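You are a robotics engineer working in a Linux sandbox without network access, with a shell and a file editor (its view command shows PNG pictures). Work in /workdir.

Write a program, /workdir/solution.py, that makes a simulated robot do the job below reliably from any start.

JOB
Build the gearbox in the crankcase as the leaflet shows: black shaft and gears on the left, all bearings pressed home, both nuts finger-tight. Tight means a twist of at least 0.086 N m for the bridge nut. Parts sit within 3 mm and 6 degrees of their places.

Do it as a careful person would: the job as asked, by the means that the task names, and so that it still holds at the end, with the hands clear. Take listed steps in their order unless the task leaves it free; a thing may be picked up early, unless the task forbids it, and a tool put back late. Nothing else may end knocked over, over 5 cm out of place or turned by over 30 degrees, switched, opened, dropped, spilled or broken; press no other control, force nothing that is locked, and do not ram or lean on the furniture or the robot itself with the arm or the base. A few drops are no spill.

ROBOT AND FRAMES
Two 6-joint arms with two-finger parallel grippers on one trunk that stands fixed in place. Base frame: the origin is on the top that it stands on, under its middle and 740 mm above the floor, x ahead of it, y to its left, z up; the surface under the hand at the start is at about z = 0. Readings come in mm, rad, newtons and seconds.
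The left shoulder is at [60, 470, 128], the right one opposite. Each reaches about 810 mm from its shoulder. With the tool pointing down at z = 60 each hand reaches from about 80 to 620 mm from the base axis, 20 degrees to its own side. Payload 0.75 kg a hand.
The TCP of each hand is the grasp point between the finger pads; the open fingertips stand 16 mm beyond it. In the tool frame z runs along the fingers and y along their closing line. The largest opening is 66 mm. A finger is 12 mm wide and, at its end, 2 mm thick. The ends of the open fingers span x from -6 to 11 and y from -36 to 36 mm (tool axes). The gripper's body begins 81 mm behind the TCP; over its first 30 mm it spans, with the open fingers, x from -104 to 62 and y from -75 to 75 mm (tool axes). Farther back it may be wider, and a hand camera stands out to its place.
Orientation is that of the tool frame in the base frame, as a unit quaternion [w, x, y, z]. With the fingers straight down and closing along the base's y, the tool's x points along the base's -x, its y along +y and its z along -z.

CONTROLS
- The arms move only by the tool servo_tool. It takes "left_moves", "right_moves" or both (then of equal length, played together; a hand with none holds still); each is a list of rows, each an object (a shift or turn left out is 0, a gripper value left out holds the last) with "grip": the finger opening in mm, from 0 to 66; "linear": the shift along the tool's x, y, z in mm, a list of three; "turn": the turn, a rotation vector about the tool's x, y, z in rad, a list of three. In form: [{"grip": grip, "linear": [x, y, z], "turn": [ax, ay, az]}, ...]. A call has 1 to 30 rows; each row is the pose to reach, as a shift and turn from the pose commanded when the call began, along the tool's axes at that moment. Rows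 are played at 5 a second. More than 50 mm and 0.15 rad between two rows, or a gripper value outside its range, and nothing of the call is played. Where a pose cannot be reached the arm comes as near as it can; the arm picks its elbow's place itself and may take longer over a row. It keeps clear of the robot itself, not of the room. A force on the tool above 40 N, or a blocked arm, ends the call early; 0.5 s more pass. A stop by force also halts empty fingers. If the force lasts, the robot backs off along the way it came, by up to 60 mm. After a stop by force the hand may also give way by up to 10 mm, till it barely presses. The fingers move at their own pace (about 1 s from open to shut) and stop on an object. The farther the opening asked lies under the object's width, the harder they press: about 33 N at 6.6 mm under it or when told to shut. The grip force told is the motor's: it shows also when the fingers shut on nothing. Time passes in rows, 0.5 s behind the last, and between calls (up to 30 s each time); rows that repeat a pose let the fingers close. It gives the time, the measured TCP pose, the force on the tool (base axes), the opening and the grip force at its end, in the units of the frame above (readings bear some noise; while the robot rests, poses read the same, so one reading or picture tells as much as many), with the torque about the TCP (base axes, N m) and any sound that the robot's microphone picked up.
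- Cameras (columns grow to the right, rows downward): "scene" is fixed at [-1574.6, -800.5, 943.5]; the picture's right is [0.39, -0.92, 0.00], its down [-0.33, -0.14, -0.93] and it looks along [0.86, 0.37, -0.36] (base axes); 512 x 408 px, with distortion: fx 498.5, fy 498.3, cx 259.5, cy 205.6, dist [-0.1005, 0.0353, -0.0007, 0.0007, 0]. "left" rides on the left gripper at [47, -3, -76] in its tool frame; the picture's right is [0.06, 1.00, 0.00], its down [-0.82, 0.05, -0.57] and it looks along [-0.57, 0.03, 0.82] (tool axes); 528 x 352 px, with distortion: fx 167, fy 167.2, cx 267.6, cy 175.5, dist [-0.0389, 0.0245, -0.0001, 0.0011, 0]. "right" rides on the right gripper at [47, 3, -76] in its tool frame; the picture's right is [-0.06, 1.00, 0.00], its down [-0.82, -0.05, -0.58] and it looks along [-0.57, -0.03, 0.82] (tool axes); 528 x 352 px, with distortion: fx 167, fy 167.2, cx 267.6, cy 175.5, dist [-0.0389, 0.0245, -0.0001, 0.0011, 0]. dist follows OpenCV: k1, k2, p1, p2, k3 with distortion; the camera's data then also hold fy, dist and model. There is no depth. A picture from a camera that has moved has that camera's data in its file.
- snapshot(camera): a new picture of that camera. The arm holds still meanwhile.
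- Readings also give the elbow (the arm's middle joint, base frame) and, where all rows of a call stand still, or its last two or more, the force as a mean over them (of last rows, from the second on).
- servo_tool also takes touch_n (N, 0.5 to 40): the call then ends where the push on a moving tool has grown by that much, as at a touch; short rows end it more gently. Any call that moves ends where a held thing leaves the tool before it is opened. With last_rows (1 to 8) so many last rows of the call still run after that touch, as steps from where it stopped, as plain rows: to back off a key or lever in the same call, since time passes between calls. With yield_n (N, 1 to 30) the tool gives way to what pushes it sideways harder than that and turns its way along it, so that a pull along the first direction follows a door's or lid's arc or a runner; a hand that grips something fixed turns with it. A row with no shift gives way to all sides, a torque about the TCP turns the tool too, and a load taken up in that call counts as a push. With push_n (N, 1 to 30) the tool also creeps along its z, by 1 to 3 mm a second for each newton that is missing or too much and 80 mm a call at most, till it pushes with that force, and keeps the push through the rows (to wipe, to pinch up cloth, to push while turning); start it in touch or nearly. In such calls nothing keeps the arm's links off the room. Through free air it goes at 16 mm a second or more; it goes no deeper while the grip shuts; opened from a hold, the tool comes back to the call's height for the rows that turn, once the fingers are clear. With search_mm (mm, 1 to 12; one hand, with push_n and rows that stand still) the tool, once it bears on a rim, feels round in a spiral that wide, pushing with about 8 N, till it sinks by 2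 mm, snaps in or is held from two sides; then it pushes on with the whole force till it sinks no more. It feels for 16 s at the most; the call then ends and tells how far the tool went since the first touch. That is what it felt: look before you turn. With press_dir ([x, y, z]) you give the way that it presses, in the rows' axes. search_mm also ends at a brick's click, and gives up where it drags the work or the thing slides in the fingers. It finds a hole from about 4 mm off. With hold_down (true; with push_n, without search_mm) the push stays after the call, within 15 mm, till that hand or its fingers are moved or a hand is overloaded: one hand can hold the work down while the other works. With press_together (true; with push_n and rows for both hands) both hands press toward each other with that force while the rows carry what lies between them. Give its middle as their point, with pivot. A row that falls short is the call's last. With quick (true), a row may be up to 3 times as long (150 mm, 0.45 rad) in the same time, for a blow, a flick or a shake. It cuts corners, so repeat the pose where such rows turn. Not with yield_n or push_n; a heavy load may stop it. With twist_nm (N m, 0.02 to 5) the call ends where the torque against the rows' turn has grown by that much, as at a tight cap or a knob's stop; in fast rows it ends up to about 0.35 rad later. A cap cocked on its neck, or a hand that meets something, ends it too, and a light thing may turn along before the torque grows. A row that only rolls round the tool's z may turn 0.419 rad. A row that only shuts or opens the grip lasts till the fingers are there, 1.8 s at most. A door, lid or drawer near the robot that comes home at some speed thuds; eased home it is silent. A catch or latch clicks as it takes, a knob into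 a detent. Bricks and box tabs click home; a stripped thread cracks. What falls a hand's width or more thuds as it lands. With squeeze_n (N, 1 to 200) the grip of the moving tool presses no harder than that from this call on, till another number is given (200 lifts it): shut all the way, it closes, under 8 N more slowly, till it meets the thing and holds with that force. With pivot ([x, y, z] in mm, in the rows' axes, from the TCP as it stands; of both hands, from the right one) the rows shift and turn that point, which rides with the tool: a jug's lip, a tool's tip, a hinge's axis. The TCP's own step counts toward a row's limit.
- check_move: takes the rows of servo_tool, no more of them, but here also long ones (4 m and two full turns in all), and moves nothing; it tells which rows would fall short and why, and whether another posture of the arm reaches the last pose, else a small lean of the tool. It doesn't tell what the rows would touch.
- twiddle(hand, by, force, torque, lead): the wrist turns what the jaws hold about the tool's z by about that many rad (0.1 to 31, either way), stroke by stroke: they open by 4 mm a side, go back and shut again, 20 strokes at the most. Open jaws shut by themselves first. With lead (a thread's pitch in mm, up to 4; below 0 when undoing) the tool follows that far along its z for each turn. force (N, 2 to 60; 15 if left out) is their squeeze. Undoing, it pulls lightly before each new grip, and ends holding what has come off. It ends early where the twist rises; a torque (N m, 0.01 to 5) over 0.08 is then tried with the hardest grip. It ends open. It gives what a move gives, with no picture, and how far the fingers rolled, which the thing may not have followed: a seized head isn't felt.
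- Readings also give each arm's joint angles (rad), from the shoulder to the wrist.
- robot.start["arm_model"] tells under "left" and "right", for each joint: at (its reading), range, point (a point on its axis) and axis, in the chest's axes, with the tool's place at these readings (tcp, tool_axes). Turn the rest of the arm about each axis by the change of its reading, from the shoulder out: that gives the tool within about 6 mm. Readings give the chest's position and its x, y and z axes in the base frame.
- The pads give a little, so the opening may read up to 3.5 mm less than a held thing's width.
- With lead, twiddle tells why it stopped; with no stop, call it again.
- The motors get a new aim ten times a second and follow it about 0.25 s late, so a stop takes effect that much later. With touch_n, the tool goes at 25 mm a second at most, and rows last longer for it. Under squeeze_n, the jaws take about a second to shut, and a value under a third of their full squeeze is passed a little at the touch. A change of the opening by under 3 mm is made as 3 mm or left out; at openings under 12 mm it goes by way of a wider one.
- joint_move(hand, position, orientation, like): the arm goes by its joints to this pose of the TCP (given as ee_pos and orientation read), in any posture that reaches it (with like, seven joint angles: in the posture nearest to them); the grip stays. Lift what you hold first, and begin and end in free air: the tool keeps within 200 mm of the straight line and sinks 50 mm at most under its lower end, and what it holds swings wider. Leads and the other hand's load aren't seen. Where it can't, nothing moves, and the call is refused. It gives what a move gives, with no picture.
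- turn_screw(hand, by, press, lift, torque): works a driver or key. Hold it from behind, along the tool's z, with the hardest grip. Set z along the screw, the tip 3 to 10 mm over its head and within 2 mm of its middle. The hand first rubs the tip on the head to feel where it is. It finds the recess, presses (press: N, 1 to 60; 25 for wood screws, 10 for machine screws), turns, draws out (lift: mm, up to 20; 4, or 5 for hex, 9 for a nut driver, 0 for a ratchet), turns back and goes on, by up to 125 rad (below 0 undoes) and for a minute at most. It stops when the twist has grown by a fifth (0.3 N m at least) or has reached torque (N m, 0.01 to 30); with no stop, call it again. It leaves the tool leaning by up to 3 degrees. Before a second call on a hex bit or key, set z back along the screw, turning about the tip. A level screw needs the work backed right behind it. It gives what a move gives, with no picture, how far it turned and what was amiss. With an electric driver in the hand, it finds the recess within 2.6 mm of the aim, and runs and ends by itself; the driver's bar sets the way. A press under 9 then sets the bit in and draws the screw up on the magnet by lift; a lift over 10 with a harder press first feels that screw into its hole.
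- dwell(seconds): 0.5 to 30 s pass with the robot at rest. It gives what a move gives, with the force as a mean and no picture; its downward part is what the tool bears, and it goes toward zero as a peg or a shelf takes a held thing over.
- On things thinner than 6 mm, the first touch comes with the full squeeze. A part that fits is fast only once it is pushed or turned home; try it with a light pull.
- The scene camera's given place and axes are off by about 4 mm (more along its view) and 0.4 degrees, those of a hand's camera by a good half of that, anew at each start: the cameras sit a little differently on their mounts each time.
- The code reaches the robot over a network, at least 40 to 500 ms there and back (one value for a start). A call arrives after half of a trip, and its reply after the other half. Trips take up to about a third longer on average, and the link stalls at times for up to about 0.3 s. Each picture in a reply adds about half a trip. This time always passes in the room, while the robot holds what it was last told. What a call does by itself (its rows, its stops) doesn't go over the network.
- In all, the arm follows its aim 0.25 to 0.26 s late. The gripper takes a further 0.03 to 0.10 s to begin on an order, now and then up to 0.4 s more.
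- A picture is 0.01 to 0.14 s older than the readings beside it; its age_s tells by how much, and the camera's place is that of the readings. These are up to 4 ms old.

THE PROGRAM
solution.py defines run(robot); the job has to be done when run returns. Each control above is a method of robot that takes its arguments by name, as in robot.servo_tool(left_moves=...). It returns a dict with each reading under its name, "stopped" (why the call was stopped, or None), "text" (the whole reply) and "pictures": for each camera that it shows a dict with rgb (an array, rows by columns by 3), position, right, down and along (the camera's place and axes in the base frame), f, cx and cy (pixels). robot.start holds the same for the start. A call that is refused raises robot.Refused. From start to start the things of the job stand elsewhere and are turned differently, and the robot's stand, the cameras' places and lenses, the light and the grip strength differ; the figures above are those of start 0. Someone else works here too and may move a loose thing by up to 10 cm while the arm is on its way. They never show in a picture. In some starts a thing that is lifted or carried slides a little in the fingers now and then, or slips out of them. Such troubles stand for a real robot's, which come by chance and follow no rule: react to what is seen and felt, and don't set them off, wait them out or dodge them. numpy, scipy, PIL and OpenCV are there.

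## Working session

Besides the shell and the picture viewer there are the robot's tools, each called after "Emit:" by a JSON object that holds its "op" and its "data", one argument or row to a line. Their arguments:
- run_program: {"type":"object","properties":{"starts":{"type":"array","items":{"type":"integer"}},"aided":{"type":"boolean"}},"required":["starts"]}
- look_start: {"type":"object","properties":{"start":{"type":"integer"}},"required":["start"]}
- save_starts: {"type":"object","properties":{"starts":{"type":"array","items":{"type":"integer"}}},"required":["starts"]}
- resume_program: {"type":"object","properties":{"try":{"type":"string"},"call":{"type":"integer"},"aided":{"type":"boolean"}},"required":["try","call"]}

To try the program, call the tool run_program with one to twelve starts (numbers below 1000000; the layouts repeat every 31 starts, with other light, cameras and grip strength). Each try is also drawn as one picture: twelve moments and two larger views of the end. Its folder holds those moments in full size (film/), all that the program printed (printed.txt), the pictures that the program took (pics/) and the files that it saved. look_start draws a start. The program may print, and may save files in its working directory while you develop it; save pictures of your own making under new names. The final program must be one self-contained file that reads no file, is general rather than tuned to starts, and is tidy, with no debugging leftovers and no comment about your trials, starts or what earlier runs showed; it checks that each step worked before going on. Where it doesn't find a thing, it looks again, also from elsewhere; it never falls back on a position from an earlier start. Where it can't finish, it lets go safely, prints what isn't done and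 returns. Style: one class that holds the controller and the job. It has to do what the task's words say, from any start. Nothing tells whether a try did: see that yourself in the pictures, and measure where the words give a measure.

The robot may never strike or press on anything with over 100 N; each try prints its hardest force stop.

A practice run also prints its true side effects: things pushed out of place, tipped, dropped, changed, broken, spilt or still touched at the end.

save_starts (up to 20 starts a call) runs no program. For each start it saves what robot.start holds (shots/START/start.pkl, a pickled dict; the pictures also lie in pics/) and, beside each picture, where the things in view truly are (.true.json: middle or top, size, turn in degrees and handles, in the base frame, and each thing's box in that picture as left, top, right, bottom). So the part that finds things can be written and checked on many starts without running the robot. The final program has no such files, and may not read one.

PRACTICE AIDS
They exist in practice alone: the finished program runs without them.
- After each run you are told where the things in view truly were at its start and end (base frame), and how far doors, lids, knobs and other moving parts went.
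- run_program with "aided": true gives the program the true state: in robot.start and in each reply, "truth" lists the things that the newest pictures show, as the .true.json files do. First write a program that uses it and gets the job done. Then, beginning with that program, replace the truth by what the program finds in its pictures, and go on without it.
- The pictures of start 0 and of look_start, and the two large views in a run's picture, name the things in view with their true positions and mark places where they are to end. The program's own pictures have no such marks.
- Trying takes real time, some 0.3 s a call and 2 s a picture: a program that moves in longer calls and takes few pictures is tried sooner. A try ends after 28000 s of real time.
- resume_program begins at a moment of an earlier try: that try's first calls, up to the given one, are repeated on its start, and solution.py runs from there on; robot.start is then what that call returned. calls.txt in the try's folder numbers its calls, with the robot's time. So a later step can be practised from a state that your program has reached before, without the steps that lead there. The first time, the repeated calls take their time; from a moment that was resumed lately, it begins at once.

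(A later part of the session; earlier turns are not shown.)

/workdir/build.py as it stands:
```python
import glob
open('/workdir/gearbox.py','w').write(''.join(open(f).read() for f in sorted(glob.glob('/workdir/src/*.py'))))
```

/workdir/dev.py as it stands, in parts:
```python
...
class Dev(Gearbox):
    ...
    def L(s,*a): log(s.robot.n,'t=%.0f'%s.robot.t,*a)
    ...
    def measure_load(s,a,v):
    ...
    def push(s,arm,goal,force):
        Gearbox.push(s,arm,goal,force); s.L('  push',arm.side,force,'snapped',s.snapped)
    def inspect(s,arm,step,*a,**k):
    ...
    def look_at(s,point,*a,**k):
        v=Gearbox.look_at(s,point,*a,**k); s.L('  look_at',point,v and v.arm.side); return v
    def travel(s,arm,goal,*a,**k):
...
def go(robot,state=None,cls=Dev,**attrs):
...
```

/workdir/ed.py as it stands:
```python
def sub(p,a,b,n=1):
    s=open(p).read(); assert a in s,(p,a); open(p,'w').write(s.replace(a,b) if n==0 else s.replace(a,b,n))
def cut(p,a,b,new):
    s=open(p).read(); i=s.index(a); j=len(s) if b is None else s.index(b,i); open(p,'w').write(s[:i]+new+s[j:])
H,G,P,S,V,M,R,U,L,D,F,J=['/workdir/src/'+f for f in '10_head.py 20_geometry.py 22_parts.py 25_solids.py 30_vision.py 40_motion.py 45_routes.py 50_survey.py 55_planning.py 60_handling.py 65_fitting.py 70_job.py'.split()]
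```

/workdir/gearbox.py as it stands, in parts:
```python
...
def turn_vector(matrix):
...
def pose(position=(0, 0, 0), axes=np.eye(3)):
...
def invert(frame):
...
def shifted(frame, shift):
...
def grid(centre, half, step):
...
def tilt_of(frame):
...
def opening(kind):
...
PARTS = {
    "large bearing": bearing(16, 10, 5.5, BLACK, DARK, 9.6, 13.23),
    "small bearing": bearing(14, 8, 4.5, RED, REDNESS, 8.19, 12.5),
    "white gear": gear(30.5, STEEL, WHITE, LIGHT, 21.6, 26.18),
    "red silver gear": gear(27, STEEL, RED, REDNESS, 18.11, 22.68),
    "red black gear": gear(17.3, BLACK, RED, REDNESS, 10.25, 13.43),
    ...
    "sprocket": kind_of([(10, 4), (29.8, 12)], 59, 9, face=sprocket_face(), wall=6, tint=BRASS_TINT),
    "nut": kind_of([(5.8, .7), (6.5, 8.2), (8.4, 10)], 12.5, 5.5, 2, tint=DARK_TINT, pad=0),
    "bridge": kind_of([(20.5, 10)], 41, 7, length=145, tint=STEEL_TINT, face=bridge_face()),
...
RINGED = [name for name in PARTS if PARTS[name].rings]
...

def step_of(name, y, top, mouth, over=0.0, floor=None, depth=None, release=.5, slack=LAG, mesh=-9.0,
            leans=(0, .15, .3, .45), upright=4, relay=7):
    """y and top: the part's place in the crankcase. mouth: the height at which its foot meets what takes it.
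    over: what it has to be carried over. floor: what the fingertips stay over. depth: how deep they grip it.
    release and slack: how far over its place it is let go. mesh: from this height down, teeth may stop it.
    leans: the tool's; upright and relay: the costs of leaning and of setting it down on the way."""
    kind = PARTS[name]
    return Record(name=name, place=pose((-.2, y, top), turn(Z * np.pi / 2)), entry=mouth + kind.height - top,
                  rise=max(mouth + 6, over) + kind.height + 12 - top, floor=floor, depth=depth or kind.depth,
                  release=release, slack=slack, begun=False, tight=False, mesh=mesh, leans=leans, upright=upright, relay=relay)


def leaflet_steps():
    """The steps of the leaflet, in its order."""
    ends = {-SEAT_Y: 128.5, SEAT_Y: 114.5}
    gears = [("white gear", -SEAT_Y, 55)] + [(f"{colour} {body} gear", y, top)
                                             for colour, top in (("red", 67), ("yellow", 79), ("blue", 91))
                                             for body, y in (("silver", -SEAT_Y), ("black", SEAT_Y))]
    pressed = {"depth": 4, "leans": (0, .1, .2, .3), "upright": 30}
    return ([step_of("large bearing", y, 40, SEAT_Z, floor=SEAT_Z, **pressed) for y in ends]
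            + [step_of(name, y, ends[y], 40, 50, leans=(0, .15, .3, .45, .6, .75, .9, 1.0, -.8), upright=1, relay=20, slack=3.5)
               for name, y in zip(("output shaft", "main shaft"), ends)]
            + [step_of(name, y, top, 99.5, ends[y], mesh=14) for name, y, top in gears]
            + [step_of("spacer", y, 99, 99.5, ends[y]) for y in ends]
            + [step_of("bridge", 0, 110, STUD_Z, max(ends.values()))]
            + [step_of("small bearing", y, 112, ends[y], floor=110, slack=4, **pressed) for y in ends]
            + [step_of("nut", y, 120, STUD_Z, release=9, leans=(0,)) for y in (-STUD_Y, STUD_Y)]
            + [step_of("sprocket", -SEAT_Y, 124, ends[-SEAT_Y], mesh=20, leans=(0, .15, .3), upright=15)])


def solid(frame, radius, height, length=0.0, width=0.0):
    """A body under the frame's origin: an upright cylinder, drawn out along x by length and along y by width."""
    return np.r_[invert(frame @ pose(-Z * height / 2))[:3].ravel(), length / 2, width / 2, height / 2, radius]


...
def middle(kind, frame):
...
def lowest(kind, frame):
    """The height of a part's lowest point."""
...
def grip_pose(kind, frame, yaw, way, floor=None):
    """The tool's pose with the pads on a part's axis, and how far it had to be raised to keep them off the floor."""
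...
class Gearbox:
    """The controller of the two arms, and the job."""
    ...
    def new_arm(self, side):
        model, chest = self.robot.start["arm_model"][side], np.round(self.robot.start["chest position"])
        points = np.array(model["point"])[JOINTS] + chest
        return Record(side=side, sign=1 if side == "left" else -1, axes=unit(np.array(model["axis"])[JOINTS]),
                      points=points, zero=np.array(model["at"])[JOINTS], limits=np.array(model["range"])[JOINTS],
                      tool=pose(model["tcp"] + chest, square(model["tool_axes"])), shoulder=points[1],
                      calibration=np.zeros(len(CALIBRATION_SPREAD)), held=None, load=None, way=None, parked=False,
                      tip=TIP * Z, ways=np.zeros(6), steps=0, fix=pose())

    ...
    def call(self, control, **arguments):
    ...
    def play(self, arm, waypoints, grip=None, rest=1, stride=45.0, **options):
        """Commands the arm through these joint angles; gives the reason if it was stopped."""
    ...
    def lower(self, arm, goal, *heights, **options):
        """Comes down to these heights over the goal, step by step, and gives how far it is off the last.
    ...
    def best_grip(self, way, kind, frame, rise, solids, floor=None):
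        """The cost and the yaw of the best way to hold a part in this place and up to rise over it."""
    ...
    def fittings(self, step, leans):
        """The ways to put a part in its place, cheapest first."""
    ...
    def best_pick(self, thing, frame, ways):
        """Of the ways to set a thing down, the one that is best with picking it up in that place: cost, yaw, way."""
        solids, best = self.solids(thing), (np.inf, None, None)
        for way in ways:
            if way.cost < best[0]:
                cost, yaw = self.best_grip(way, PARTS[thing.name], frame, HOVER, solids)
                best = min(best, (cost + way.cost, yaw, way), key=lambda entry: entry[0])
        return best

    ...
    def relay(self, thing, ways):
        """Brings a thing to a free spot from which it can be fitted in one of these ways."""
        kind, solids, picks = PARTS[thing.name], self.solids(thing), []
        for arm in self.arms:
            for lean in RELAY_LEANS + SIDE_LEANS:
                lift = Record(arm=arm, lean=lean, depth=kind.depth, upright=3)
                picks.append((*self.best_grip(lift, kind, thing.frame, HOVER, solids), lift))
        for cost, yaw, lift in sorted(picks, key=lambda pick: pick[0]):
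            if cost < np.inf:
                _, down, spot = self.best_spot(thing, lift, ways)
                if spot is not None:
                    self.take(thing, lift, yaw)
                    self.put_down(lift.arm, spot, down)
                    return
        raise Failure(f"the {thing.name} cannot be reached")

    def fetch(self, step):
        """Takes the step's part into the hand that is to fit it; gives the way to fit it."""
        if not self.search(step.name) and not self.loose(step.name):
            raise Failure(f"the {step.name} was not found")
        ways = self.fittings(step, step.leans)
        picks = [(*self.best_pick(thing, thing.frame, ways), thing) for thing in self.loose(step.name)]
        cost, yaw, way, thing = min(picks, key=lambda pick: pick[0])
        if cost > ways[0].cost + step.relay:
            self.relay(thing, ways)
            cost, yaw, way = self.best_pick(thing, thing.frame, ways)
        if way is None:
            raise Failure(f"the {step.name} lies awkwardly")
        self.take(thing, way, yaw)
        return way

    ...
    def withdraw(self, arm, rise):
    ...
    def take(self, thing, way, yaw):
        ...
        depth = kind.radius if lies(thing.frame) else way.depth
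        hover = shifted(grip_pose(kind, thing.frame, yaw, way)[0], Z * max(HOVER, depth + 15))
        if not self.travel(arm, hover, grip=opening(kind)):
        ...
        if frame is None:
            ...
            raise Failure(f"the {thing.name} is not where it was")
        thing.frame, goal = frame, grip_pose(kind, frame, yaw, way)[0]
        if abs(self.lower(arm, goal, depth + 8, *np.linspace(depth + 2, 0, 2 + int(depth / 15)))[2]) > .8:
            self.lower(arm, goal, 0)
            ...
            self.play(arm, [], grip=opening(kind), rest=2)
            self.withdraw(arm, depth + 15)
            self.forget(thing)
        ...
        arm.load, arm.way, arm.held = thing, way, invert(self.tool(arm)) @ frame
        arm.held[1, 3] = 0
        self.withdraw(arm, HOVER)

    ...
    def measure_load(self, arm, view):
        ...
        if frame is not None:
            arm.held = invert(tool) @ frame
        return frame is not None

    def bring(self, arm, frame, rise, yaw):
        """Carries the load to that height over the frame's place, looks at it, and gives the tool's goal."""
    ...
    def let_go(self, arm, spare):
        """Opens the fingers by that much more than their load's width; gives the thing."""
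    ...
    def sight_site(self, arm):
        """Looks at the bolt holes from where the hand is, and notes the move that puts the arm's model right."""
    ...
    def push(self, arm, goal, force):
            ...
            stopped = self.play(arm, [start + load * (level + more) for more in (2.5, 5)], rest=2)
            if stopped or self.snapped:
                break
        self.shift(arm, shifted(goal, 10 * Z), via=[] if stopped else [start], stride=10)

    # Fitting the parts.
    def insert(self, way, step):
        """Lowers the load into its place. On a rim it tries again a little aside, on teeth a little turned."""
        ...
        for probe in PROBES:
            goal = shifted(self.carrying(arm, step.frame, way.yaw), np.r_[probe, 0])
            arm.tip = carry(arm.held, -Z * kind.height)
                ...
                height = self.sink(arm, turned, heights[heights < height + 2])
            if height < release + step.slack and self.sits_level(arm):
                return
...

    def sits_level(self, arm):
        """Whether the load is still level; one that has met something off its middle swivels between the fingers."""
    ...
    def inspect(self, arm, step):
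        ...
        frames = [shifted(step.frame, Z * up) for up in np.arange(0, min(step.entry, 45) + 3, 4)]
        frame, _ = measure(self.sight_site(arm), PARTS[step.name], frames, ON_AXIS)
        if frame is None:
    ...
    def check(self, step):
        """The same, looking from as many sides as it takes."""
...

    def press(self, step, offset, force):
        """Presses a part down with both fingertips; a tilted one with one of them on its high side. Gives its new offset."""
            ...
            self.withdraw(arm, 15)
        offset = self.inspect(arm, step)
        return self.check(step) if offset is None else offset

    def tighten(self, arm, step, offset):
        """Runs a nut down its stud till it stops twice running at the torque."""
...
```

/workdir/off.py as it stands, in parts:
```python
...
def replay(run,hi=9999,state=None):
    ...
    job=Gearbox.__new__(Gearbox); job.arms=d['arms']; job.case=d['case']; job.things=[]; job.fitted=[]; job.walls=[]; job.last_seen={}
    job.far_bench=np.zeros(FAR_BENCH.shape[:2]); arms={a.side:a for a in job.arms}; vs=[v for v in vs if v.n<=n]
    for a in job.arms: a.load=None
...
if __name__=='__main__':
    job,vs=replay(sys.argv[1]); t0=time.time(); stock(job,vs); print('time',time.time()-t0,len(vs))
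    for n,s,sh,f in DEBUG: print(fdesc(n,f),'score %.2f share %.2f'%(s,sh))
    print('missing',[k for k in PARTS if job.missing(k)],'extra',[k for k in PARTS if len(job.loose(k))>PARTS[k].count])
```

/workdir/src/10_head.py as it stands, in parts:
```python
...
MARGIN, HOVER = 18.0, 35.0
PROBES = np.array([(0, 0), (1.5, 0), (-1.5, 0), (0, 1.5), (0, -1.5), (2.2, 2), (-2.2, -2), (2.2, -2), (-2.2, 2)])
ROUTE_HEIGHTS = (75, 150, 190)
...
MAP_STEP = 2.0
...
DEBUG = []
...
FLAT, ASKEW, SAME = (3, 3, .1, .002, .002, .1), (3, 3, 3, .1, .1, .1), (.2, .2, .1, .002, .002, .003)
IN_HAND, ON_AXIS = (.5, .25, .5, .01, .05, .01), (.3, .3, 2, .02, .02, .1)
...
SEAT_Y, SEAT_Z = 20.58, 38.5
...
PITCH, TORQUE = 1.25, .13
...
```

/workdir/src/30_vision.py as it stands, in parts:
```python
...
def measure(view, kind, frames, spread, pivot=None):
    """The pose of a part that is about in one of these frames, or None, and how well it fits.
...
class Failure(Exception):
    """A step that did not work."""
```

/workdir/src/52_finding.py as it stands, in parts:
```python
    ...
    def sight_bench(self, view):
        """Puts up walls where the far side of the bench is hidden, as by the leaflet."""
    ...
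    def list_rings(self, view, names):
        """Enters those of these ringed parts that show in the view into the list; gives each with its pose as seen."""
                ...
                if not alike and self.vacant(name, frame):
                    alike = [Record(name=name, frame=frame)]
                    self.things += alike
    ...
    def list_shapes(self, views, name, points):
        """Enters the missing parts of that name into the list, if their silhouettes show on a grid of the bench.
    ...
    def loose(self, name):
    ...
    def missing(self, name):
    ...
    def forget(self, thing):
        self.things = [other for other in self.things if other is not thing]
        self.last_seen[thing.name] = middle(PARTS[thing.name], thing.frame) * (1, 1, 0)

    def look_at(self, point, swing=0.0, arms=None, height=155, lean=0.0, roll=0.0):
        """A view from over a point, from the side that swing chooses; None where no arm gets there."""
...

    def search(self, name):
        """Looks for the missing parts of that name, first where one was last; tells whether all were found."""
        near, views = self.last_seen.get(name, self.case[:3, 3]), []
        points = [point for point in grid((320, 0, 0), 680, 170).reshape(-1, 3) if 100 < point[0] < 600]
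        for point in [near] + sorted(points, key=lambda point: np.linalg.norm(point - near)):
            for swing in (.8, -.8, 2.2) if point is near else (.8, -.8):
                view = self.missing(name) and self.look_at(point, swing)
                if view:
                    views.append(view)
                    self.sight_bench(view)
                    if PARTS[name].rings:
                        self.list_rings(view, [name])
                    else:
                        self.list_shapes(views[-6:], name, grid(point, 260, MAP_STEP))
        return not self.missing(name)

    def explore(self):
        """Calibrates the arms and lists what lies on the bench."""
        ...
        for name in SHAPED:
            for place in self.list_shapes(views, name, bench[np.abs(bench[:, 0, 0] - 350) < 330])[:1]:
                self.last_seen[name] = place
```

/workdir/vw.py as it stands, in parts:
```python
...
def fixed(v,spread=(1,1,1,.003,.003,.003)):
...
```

View /workdir/v/a.png

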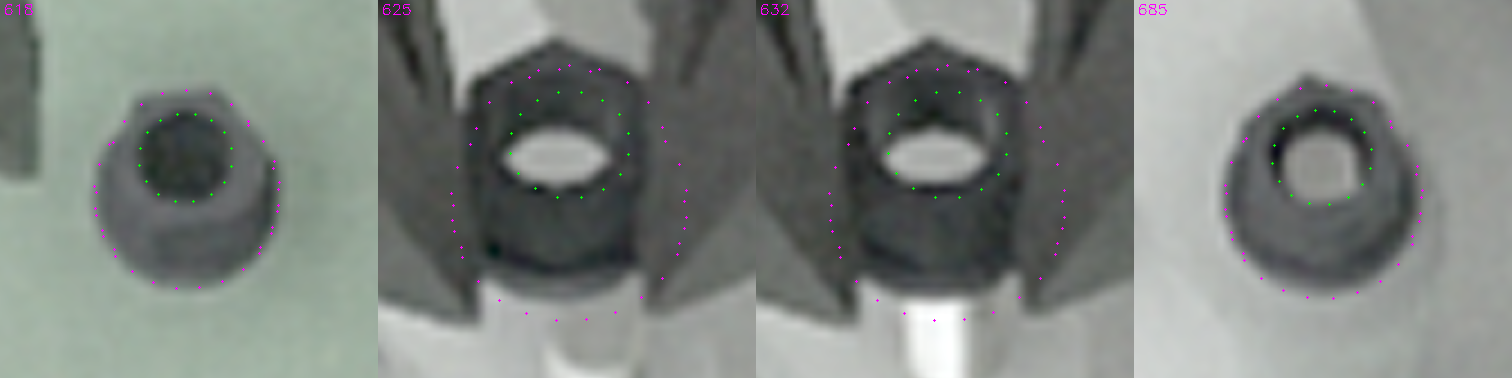

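```bash
cd /workdir; python3 - <<'EOF'
from ed import *
N='/workdir/src/52_finding.py'
sub(P,"[(5.8, .7), (6.5, 8.2), (8.4, 10)], 12.5, 5.5, 2,","[(6.3, .7), (6.8, 8.2), (8.3, 10)], 13.5, 5.5, 2, bore=4.2,")
sub(P,"begun=False, tight=False,","begun=False, probe=.5 if floor else 1.0,")
sub(H,"PROBES = np.array([(0, 0), (1.5, 0), (-1.5, 0), (0, 1.5), (0, -1.5), (2.2, 2), (-2.2, -2), (2.2, -2), (-2.2, 2)])",
"PROBES = np.array([(0, 0), (0, 0), (1.3, 0), (-1.3, 0), (0, 1.3), (0, -1.3), (0, 0), (1.8, 1.8), (-1.8, -1.8), (1.8, -1.8), (-1.8, 1.8)])")
# things carry their floor and rise
sub(S,"def solid(frame",'''def thing_of(name, frame, floor=None, rise=HOVER):
    """A part where it lies; floor is what the fingertips stay over, rise how far it has to be lifted."""
    return Record(name=name, frame=frame, floor=floor, rise=rise)


def solid(frame''')
sub(N,"Record(name=name, frame=frame)","thing_of(name, frame)",0)
sub(L,"""        solids, best = self.solids(thing), (np.inf, None, None)
        for way in ways:
            if way.cost < best[0]:
                cost, yaw = self.best_grip(way, PARTS[thing.name], frame, HOVER, solids)""","""        solids, best = self.solids(thing, lowest(PARTS[thing.name], frame) > 20), (np.inf, None, None)
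        for way in ways:
            if way.cost < best[0]:
                cost, yaw = self.best_grip(way, PARTS[thing.name], frame, thing.rise, solids, thing.floor)""")
sub(L,"""        kind, solids, picks = PARTS[thing.name], self.solids(thing), []""","""        kind, picks = PARTS[thing.name], []
        solids = self.solids(thing, lowest(kind, thing.frame) > 20)""")
sub(L,"thing.frame, HOVER, solids), lift))","thing.frame, thing.rise, solids, thing.floor), lift))")
sub(L,"for thing in self.loose(step.name)]\n        cost, yaw, way, thing = min(picks, key=lambda pick: pick[0])",
"for thing in self.loose(step.name)]\n        cost, yaw, way, thing = min(picks, key=lambda pick: (lowest(PARTS[step.name], pick[3].frame) < 20, pick[0]))")
sub(D,"hover = shifted(grip_pose(kind, thing.frame, yaw, way)[0], Z * max(HOVER, depth + 15))","hover = shifted(grip_pose(kind, thing.frame, yaw, way)[0], Z * max(thing.rise, depth + 15))")
sub(D,"grip_pose(kind, frame, yaw, way)[0]\n","grip_pose(kind, frame, yaw, way, thing.floor)[0]\n")
sub(D,"self.lower(arm, goal, depth + 8, *np","self.lower(arm, goal, *np.arange(depth + 8, thing.rise - 15, 15)[:0:-1], depth + 8, *np")
sub(D,"""        arm.held[1, 3] = 0
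        self.withdraw(arm, HOVER)""","""        arm.held[1, 3] = arm.midline
        self.withdraw(arm, thing.rise)
        thing.floor, thing.rise = None, HOVER""")
sub(D,"""            self.withdraw(arm, depth + 15)""","""            self.withdraw(arm, max(thing.rise, depth + 15))""")
sub(D,"""            arm.held = invert(tool) @ frame
""","""            arm.held = invert(tool) @ frame
            if kind.rings:
                arm.midline = (arm.midline + arm.held[1, 3]) / 2
""")
sub(M,"steps=0, fix=pose())","steps=0, fix=pose(), midline=0.0)")
sub(F,"np.r_[probe, 0])","np.r_[probe * step.probe, 0])")
sub(F,"if height < release + step.slack and self.sits_level(arm):","if height < release + step.slack and self.sits_level(arm):")
sub(P,'pressed = {"depth": 4,','pressed = {"depth": 3.7,')
sub(P,'floor=SEAT_Z, **pressed)','floor=SEAT_Z, slack=1.3, **pressed)')
sub(F,"frames, ON_AXIS)","frames, ASKEW if step.floor else ON_AXIS)")
cut(F,"    def tighten",None,'''    def tighten(self, step, offset):
        """Runs a nut down its stud till it stops twice running at the torque. Gives its new offset."""
        kind, way, stops = PARTS[step.name], self.fittings(step, [0])[0], 0
        arm, top = way.arm, offset[2, 3]
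        for _ in range(8):
            goal = grip_pose(kind, shifted(step.frame, Z * np.clip(top, 0, 8)), way.yaw, way)[0]
            self.travel(arm, shifted(goal, Z * 25), grip=opening(kind))
            self.sight_site(arm)
            self.lower(arm, arm.fix @ goal, 14, 7, 2, 0)
            stopped = self.call("twiddle", hand=arm.side, by=2 if stops else 14, lead=PITCH, torque=TORQUE)
            arm.command = arm.angles.copy()
            self.play(arm, [], grip=opening(kind))
            self.withdraw(arm, 25)
            offset = self.review(arm, step)
            top = offset[2, 3]
            stops = stops + 1 if stopped and "twist" in stopped and top < 2 else 0
            if stops == 2:
                return offset
        raise Failure("the nut does not tighten")

    def set_in(self, step):
        """Fetches the step's part, puts it in and lets go. Gives its offset."""
        way = self.fetch(step)
        arm, step.begun, self.snapped = way.arm, True, False
        self.insert(way, step)
        self.forget(self.let_go(arm, 4 if step.floor else 7))
        self.withdraw(arm, max(step.depth + 15, step.rise - PARTS[step.name].height))
        return self.review(arm, step)

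    def fit(self, step):
        """Does one step of the leaflet, or what is left of it, and checks it."""
        offset = self.check(step) if step.begun and self.missing(step.name) else None
        if offset is None:
            offset = self.set_in(step)
        if offset[2, 3] > step.stuck or tilt_of(offset) > (.11 if step.floor else .3):
            self.things.append(thing_of(step.name, step.frame @ offset, step.floor, max(20, step.rise - offset[2, 3])))
            raise Failure(f"the {step.name} has stuck on its way in")
        if step.name == "nut":
            offset = self.tighten(step, offset)
        elif step.floor:
            for force in (35, 45):
                offset = offset if self.snapped else self.press(step, offset, force)
            if not self.snapped:
                raise Failure(f"the {step.name} does not snap home")
        elif offset[2, 3] > 1.5 or tilt_of(offset) > .08:
            offset = self.press(step, offset, 15)
        if offset[2, 3] > 3.5:
            raise Failure(f"the {step.name} is not in its place")
        self.fitted.append(thing_of(step.name, step.frame))
''')
sub(F,"""        offset = self.inspect(arm, step)
        return self.check(step) if offset is None else offset

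    def tighten""","""        return self.review(arm, step)

    def tighten""")
sub(F,"    def press(self",'''    def review(self, arm, step):
        """The same for a part that ought to be there, beginning from where the hand is."""
        offset = self.inspect(arm, step)
        if offset is None:
            offset = self.check(step)
        if offset is None:
            raise Failure(f"the {step.name} does not show in its place")
        return offset

    def press(self''')
sub(P,"mesh=-9.0,\n","mesh=-9.0, stuck=5.0,\n")
sub(P,"release=release, slack=slack,","release=release, slack=slack, stuck=stuck,")
sub(P,'floor=SEAT_Z, slack=1.3,','floor=SEAT_Z, slack=1.3, stuck=3.8,')
sub(P,'floor=110, slack=4,','floor=110, slack=4, stuck=7.5,')
sub(P,'release=9, leans=(0,))','release=8.5, slack=2.5, stuck=11, leans=(0,))')
sub(D,"""            if stopped or self.snapped:
                break
""","""            if stopped or self.snapped:
                break
        DEBUG.append(level + 5)
""")
sub('/workdir/dev.py',"'snapped',s.snapped)","'snapped',s.snapped,'at',DEBUG[-1])")
sub('/workdir/dev.py',"s.L('  look_at',point,v and v.arm.side); return v","hasattr(s,'done_keys') and s.L('  look_at',point,v and v.arm.side); return v")
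# search: several candidates, all missing rings
cut(N,"    def search","    def explore",'''    def search(self, name):
        """Looks for the missing parts of that name, first where they are likely to be; tells whether all were found."""
        likely, views = self.leads.get(name, []), []
        centre = likely[0] if self.fitted and likely else self.case[:3, 3]
        others = [point for point in grid((320, 0, 0), 680, 170).reshape(-1, 3) if 100 < point[0] < 600]
        for index, point in enumerate(likely + sorted(others, key=lambda point: np.linalg.norm(point - centre))):
            for swing in (.8, -.8, 2.2) if index < len(likely) else (.8, -.8):
                view = self.missing(name) and self.look_at(point, swing)
                if view:
                    views.append(view)
                    self.sight_bench(view)
                    self.list_rings(view, list(filter(self.missing, RINGED)))
                    if not PARTS[name].rings:
                        self.list_shapes(views[-6:], name, grid(point, 260, MAP_STEP))
        return not self.missing(name)

''')
sub(N,"""            for place in self.list_shapes(views, name, bench[np.abs(bench[:, 0, 0] - 350) < 330])[:1]:
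                self.last_seen[name] = place""","""            self.leads[name] = self.list_shapes(views, name, bench[np.abs(bench[:, 0, 0] - 350) < 330])[:2]""")
sub(N,"self.last_seen[thing.name] = middle(PARTS[thing.name], thing.frame) * (1, 1, 0)","self.leads[thing.name] = [middle(PARTS[thing.name], thing.frame) * (1, 1, 0)]")
sub(M,"self.last_seen","self.leads")
sub('/workdir/off.py',"last_seen","leads")
sub('/workdir/off.py',"if v.n<=n]","if v.n<=min(n,hi)]")
sub('/workdir/off.py',"replay(sys.argv[1])","replay(sys.argv[1],int(sys.argv[2]) if len(sys.argv)>2 else 9999)")
sub('/workdir/off.py',"    for n,s,sh,f in DEBUG: print","    for n,s,sh,f in [x for x in DEBUG if x[1]/2+x[2]>.7]: print")
EOF
python3 build.py; (python3 off.py 044_start3 86 > v/o2.txt &  python3 off.py 044_start10 > v/o14.txt; wait); cat v/o2.txt v/o14.txt | grep -v "^board"; cat > t.py <<'EOF'
from t_hand import *
vs=views('044_start10',625,655); held=vs[0].arm.held; 
for v in vs:
    fixed(v); a=v.arm; a.held=held; a.midline=0; j=Gearbox.__new__(Gearbox); print(j.measure_load(a,v),(a.held-held)[:3,3],np.degrees(turn_vector(a.held[:3,:3]@held[:3,:3].T)))
st=leaflet_steps()[0]
for v in [v for v in views('044_start3',356,400) if not v.arm.load]+views('044_start10',137,150):
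    fixed(v); f,sh=measure(v,PARTS[st.name],[shifted(v.case@st.place,Z*u) for u in(0,4,8)],ASKEW); o=invert(v.case@st.place)@f; print(v.n,o[:3,3],np.degrees(tilt_of(o)),sh,[(t['centre'],t['tilt']) for t in v.truth if 'large' in t['name'] and t['centre'][2]>20])
EOF
python3 t.py; rm -f log.txt
```

```text
time 69.24171137809753 38
bridge         [ 429. -112.    5.] tilt   0 yaw   87 score 0.64 share 0.99
bridge         [ 429. -110.    5.] tilt   0 yaw   87 score 0.60 share 0.99
bridge         [429. -69.   5.] tilt   0 yaw   95 score 0.48 share 0.49
bridge         [ 426. -153.    5.] tilt   0 yaw   77 score 0.47 share 0.49
bridge         [ 430. -152.    5.] tilt   0 yaw   96 score 0.47 share 0.67
sprocket       [ 339. -111.    6.] tilt   0 yaw    5 score 0.90 share 0.82
main shaft     [469. 392.  42.] tilt   0 yaw   -0 score 0.53 share 0.88
spacer         [477. 436.   4.] tilt   0 yaw   -0 score 0.81 share 0.92
spacer         [184. 425.   4.] tilt   0 yaw    0 score 0.75 share 0.74
nut            [ 416. -261.    5.] tilt   0 yaw    0 score 1.01 share 0.86
nut            [ 296. -176.    5.] tilt   0 yaw    0 score 0.95 share 0.94
nut            [107.   8.   5.] tilt   0 yaw    0 score 0.65 share 0.60
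missing ['yellow silver gear', 'board', 'output shaft'] extra []
time 66.15875220298767 36
bridge         [ 546. -193.    5.] tilt   0 yaw  166 score 0.63 share 1.00
bridge         [ 547. -193.    5.] tilt   0 yaw  166 score 0.58 share 1.00
sprocket       [ 376. -410.    6.] tilt   0 yaw   -3 score 0.86 share 0.81
main shaft     [351. 317.  42.] tilt   0 yaw    0 score 0.58 share 0.86
output shaft   [354. 753.  10.] tilt  93 yaw -178 score 0.64 share 0.44
output shaft   [351. 754.  10.] tilt  92 yaw   -0 score 0.62 share 0.48
output shaft   [364. 755.  10.] tilt  92 yaw   -1 score 0.62 share 0.45
output shaft   [413. 752.  11.] tilt  93 yaw    0 score 0.59 share 0.46
output shaft   [435. 755.  11.] tilt  91 yaw -178 score 0.58 share 0.53
spacer         [414. 373.   4.] tilt   0 yaw    0 score 0.90 share 1.00
spacer         [198. 505.   4.] tilt   0 yaw   -0 score 0.75 share 0.75
nut            [ 343. -203.    5.] tilt   0 yaw    0 score 0.93 share 0.98
nut            [ 284. -365.    5.] tilt   0 yaw    0 score 0.87 share 0.90
nut            [486. 764.   5.] tilt   0 yaw    0 score 0.53 share 0.46
missing ['board', 'output shaft'] extra []
True [-1.2  0.6 -0.6] [ 0.2 -1.4 -0.1]
True [-1.2  0.7 -0.6] [ 0.2 -0.9 -0.1]
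True [-1.3  0.6 -0.6] [ 0.2 -0.1 -0.1]
True [-1.4  0.6 -0.4] [ 0.3 -0.1 -0.1]
True [-1.5  0.6 -0.5] [ 0.2  1.4 -0.1]
356 [ 0.8 -0.4  3.7] 10.066648267554248 1.2307692307692308 [([276.0, 130.0, 39.0], 10)]
358 [ 0.8 -0.4  3.5] 8.76493613150772 1.2307692307692308 [([276.0, 130.0, 39.0], 10)]
369 [ 0.9 -0.3  4.1] 8.189012287609389 1.0769230769230769 [([276.0, 130.0, 39.0], 10)]
371 [ 0.8 -0.3  3.6] 8.687212566047227 1.1923076923076923 [([276.0, 130.0, 39.0], 10)]
382 [ 0.9 -0.3  4. ] 7.7950177941226535 1.0384615384615385 [([276.0, 130.0, 39.0], 10)]
384 [ 0.7 -0.3  3.4] 8.883844998624554 1.1153846153846154 [([276.0, 130.0, 39.0], 10)]
395 [ 0.8 -0.3  3.6] 9.361817598949084 1.0 [([276.0, 130.0, 39.0], 10)]
397 [ 0.6 -0.7  1.7] 9.32631853229203 1.2307692307692308 [([276.0, 130.0, 39.0], 10)]
398 [ 0.6 -0.7  1.5] 6.948423259629416 1.2307692307692308 [([276.0, 130.0, 39.0], 10)]
400 [ 0.9 -0.3  3.9] 8.004401968945507 1.1538461538461537 [([276.0, 130.0, 39.0], 10)]
137 [-0.2 -0.1  4. ] 1.014423857110883 1.0384615384615385 [([276.0, 30.0, 39.0], 0)]
140 [-0.2 -0.1  1.2] 0.806682771453842 1.2307692307692308 [([276.0, 29.0, 36.0], 0)]
142 [-0.4 -0.1  0.9] 0.5796987247173888 1.1538461538461537 [([276.0, 29.0, 36.0], 0)]
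149 [-0.3 -0.2  0.1] 0.8973381546306798 1.1153846153846154 [([276.0, 29.0, 35.0], 0)]
```

```bash
cd /workdir; ls; wc -l src/*.py; cat ed.py; cat build.py; cat off.py
```

```text
__pycache__
an1.py
an10.py
an11.py
an12.py
an13.py
an14.py
an15.py
an16.py
an2.py
an20.py
an21.py
an3.py
an4.py
an5.py
an6.py
an7.py
an8.py
an9.py
ba0.py
ba1.py
ba2.py
ba3.py
build.py
dev.py
dev0.py
devrun.py
ed.py
ex.py
exp_bearing.py
gearbox.py
geo.py
lst.py
mont.py
off.py
pics
rd.py
runs
shots
solution.py
src
src_v1
src_v2
start0
t.py
t1.py
t2.py
t3.py
t_case.py
t_det.py
t_good.py
t_hand.py
t_prof.py
v
vw.py
   82 src/10_head.py
  163 src/20_geometry.py
   95 src/22_parts.py
  105 src/25_solids.py
  427 src/30_vision.py
  118 src/40_motion.py
   82 src/45_routes.py
  111 src/50_survey.py
  121 src/52_finding.py
   99 src/55_planning.py
  117 src/60_handling.py
  126 src/65_fitting.py
   62 src/70_job.py
 1708 total
def sub(p,a,b,n=1):
    s=open(p).read(); assert a in s,(p,a); open(p,'w').write(s.replace(a,b) if n==0 else s.replace(a,b,n))
def cut(p,a,b,new):
    s=open(p).read(); i=s.index(a); j=len(s) if b is None else s.index(b,i); open(p,'w').write(s[:i]+new+s[j:])
H,G,P,S,V,M,R,U,L,D,F,J=['/workdir/src/'+f for f in '10_head.py 20_geometry.py 22_parts.py 25_solids.py 30_vision.py 40_motion.py 45_routes.py 50_survey.py 55_planning.py 60_handling.py 65_fitting.py 70_job.py'.split()]
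import glob
open('/workdir/gearbox.py','w').write(''.join(open(f).read() for f in sorted(glob.glob('/workdir/src/*.py'))))
"""offline replay of survey views -> list of things"""
import sys,time
from vw import *
def replay(run,hi=9999,state=None):
    vs=views(run,0,hi); n,d=pickle.load(open(state or sorted(glob.glob(f'/workdir/runs/{run}/state_*.pkl'))[0],'rb'))
    job=Gearbox.__new__(Gearbox); job.arms=d['arms']; job.case=d['case']; job.things=[]; job.fitted=[]; job.walls=[]; job.leads={}
    job.far_bench=np.zeros(FAR_BENCH.shape[:2]); arms={a.side:a for a in job.arms}; vs=[v for v in vs if v.n<=min(n,hi)]
    for a in job.arms: a.load=None
    for v in vs: v.arm=arms[v.side]; v.camera=true_camera(v.arm,v.angles)[0]
    return job,vs
def fdesc(name,f): return '%-14s %s tilt %3.0f yaw %4.0f'%(name,middle(PARTS[name],f).round(0),np.degrees(np.arccos(min(1,f[2,2]))),np.degrees(np.arctan2(f[1,2],f[0,2]) if lies(f) else heading(f)))
def stock(job,vs):
    for v in vs: job.list_rings(v,RINGED); job.sight_bench(v)
    bench=grid((350,0,0),760,MAP_STEP); [job.list_shapes(vs,n,bench[np.abs(bench[:,0,0]-350)<330]) for n in SHAPED]
if __name__=='__main__':
    job,vs=replay(sys.argv[1],int(sys.argv[2]) if len(sys.argv)>2 else 9999); t0=time.time(); stock(job,vs); print('time',time.time()-t0,len(vs))
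    for n,s,sh,f in [x for x in DEBUG if x[1]/2+x[2]>.7]: print(fdesc(n,f),'score %.2f share %.2f'%(s,sh))
    print('missing',[k for k in PARTS if job.missing(k)],'extra',[k for k in PARTS if len(job.loose(k))>PARTS[k].count])
```

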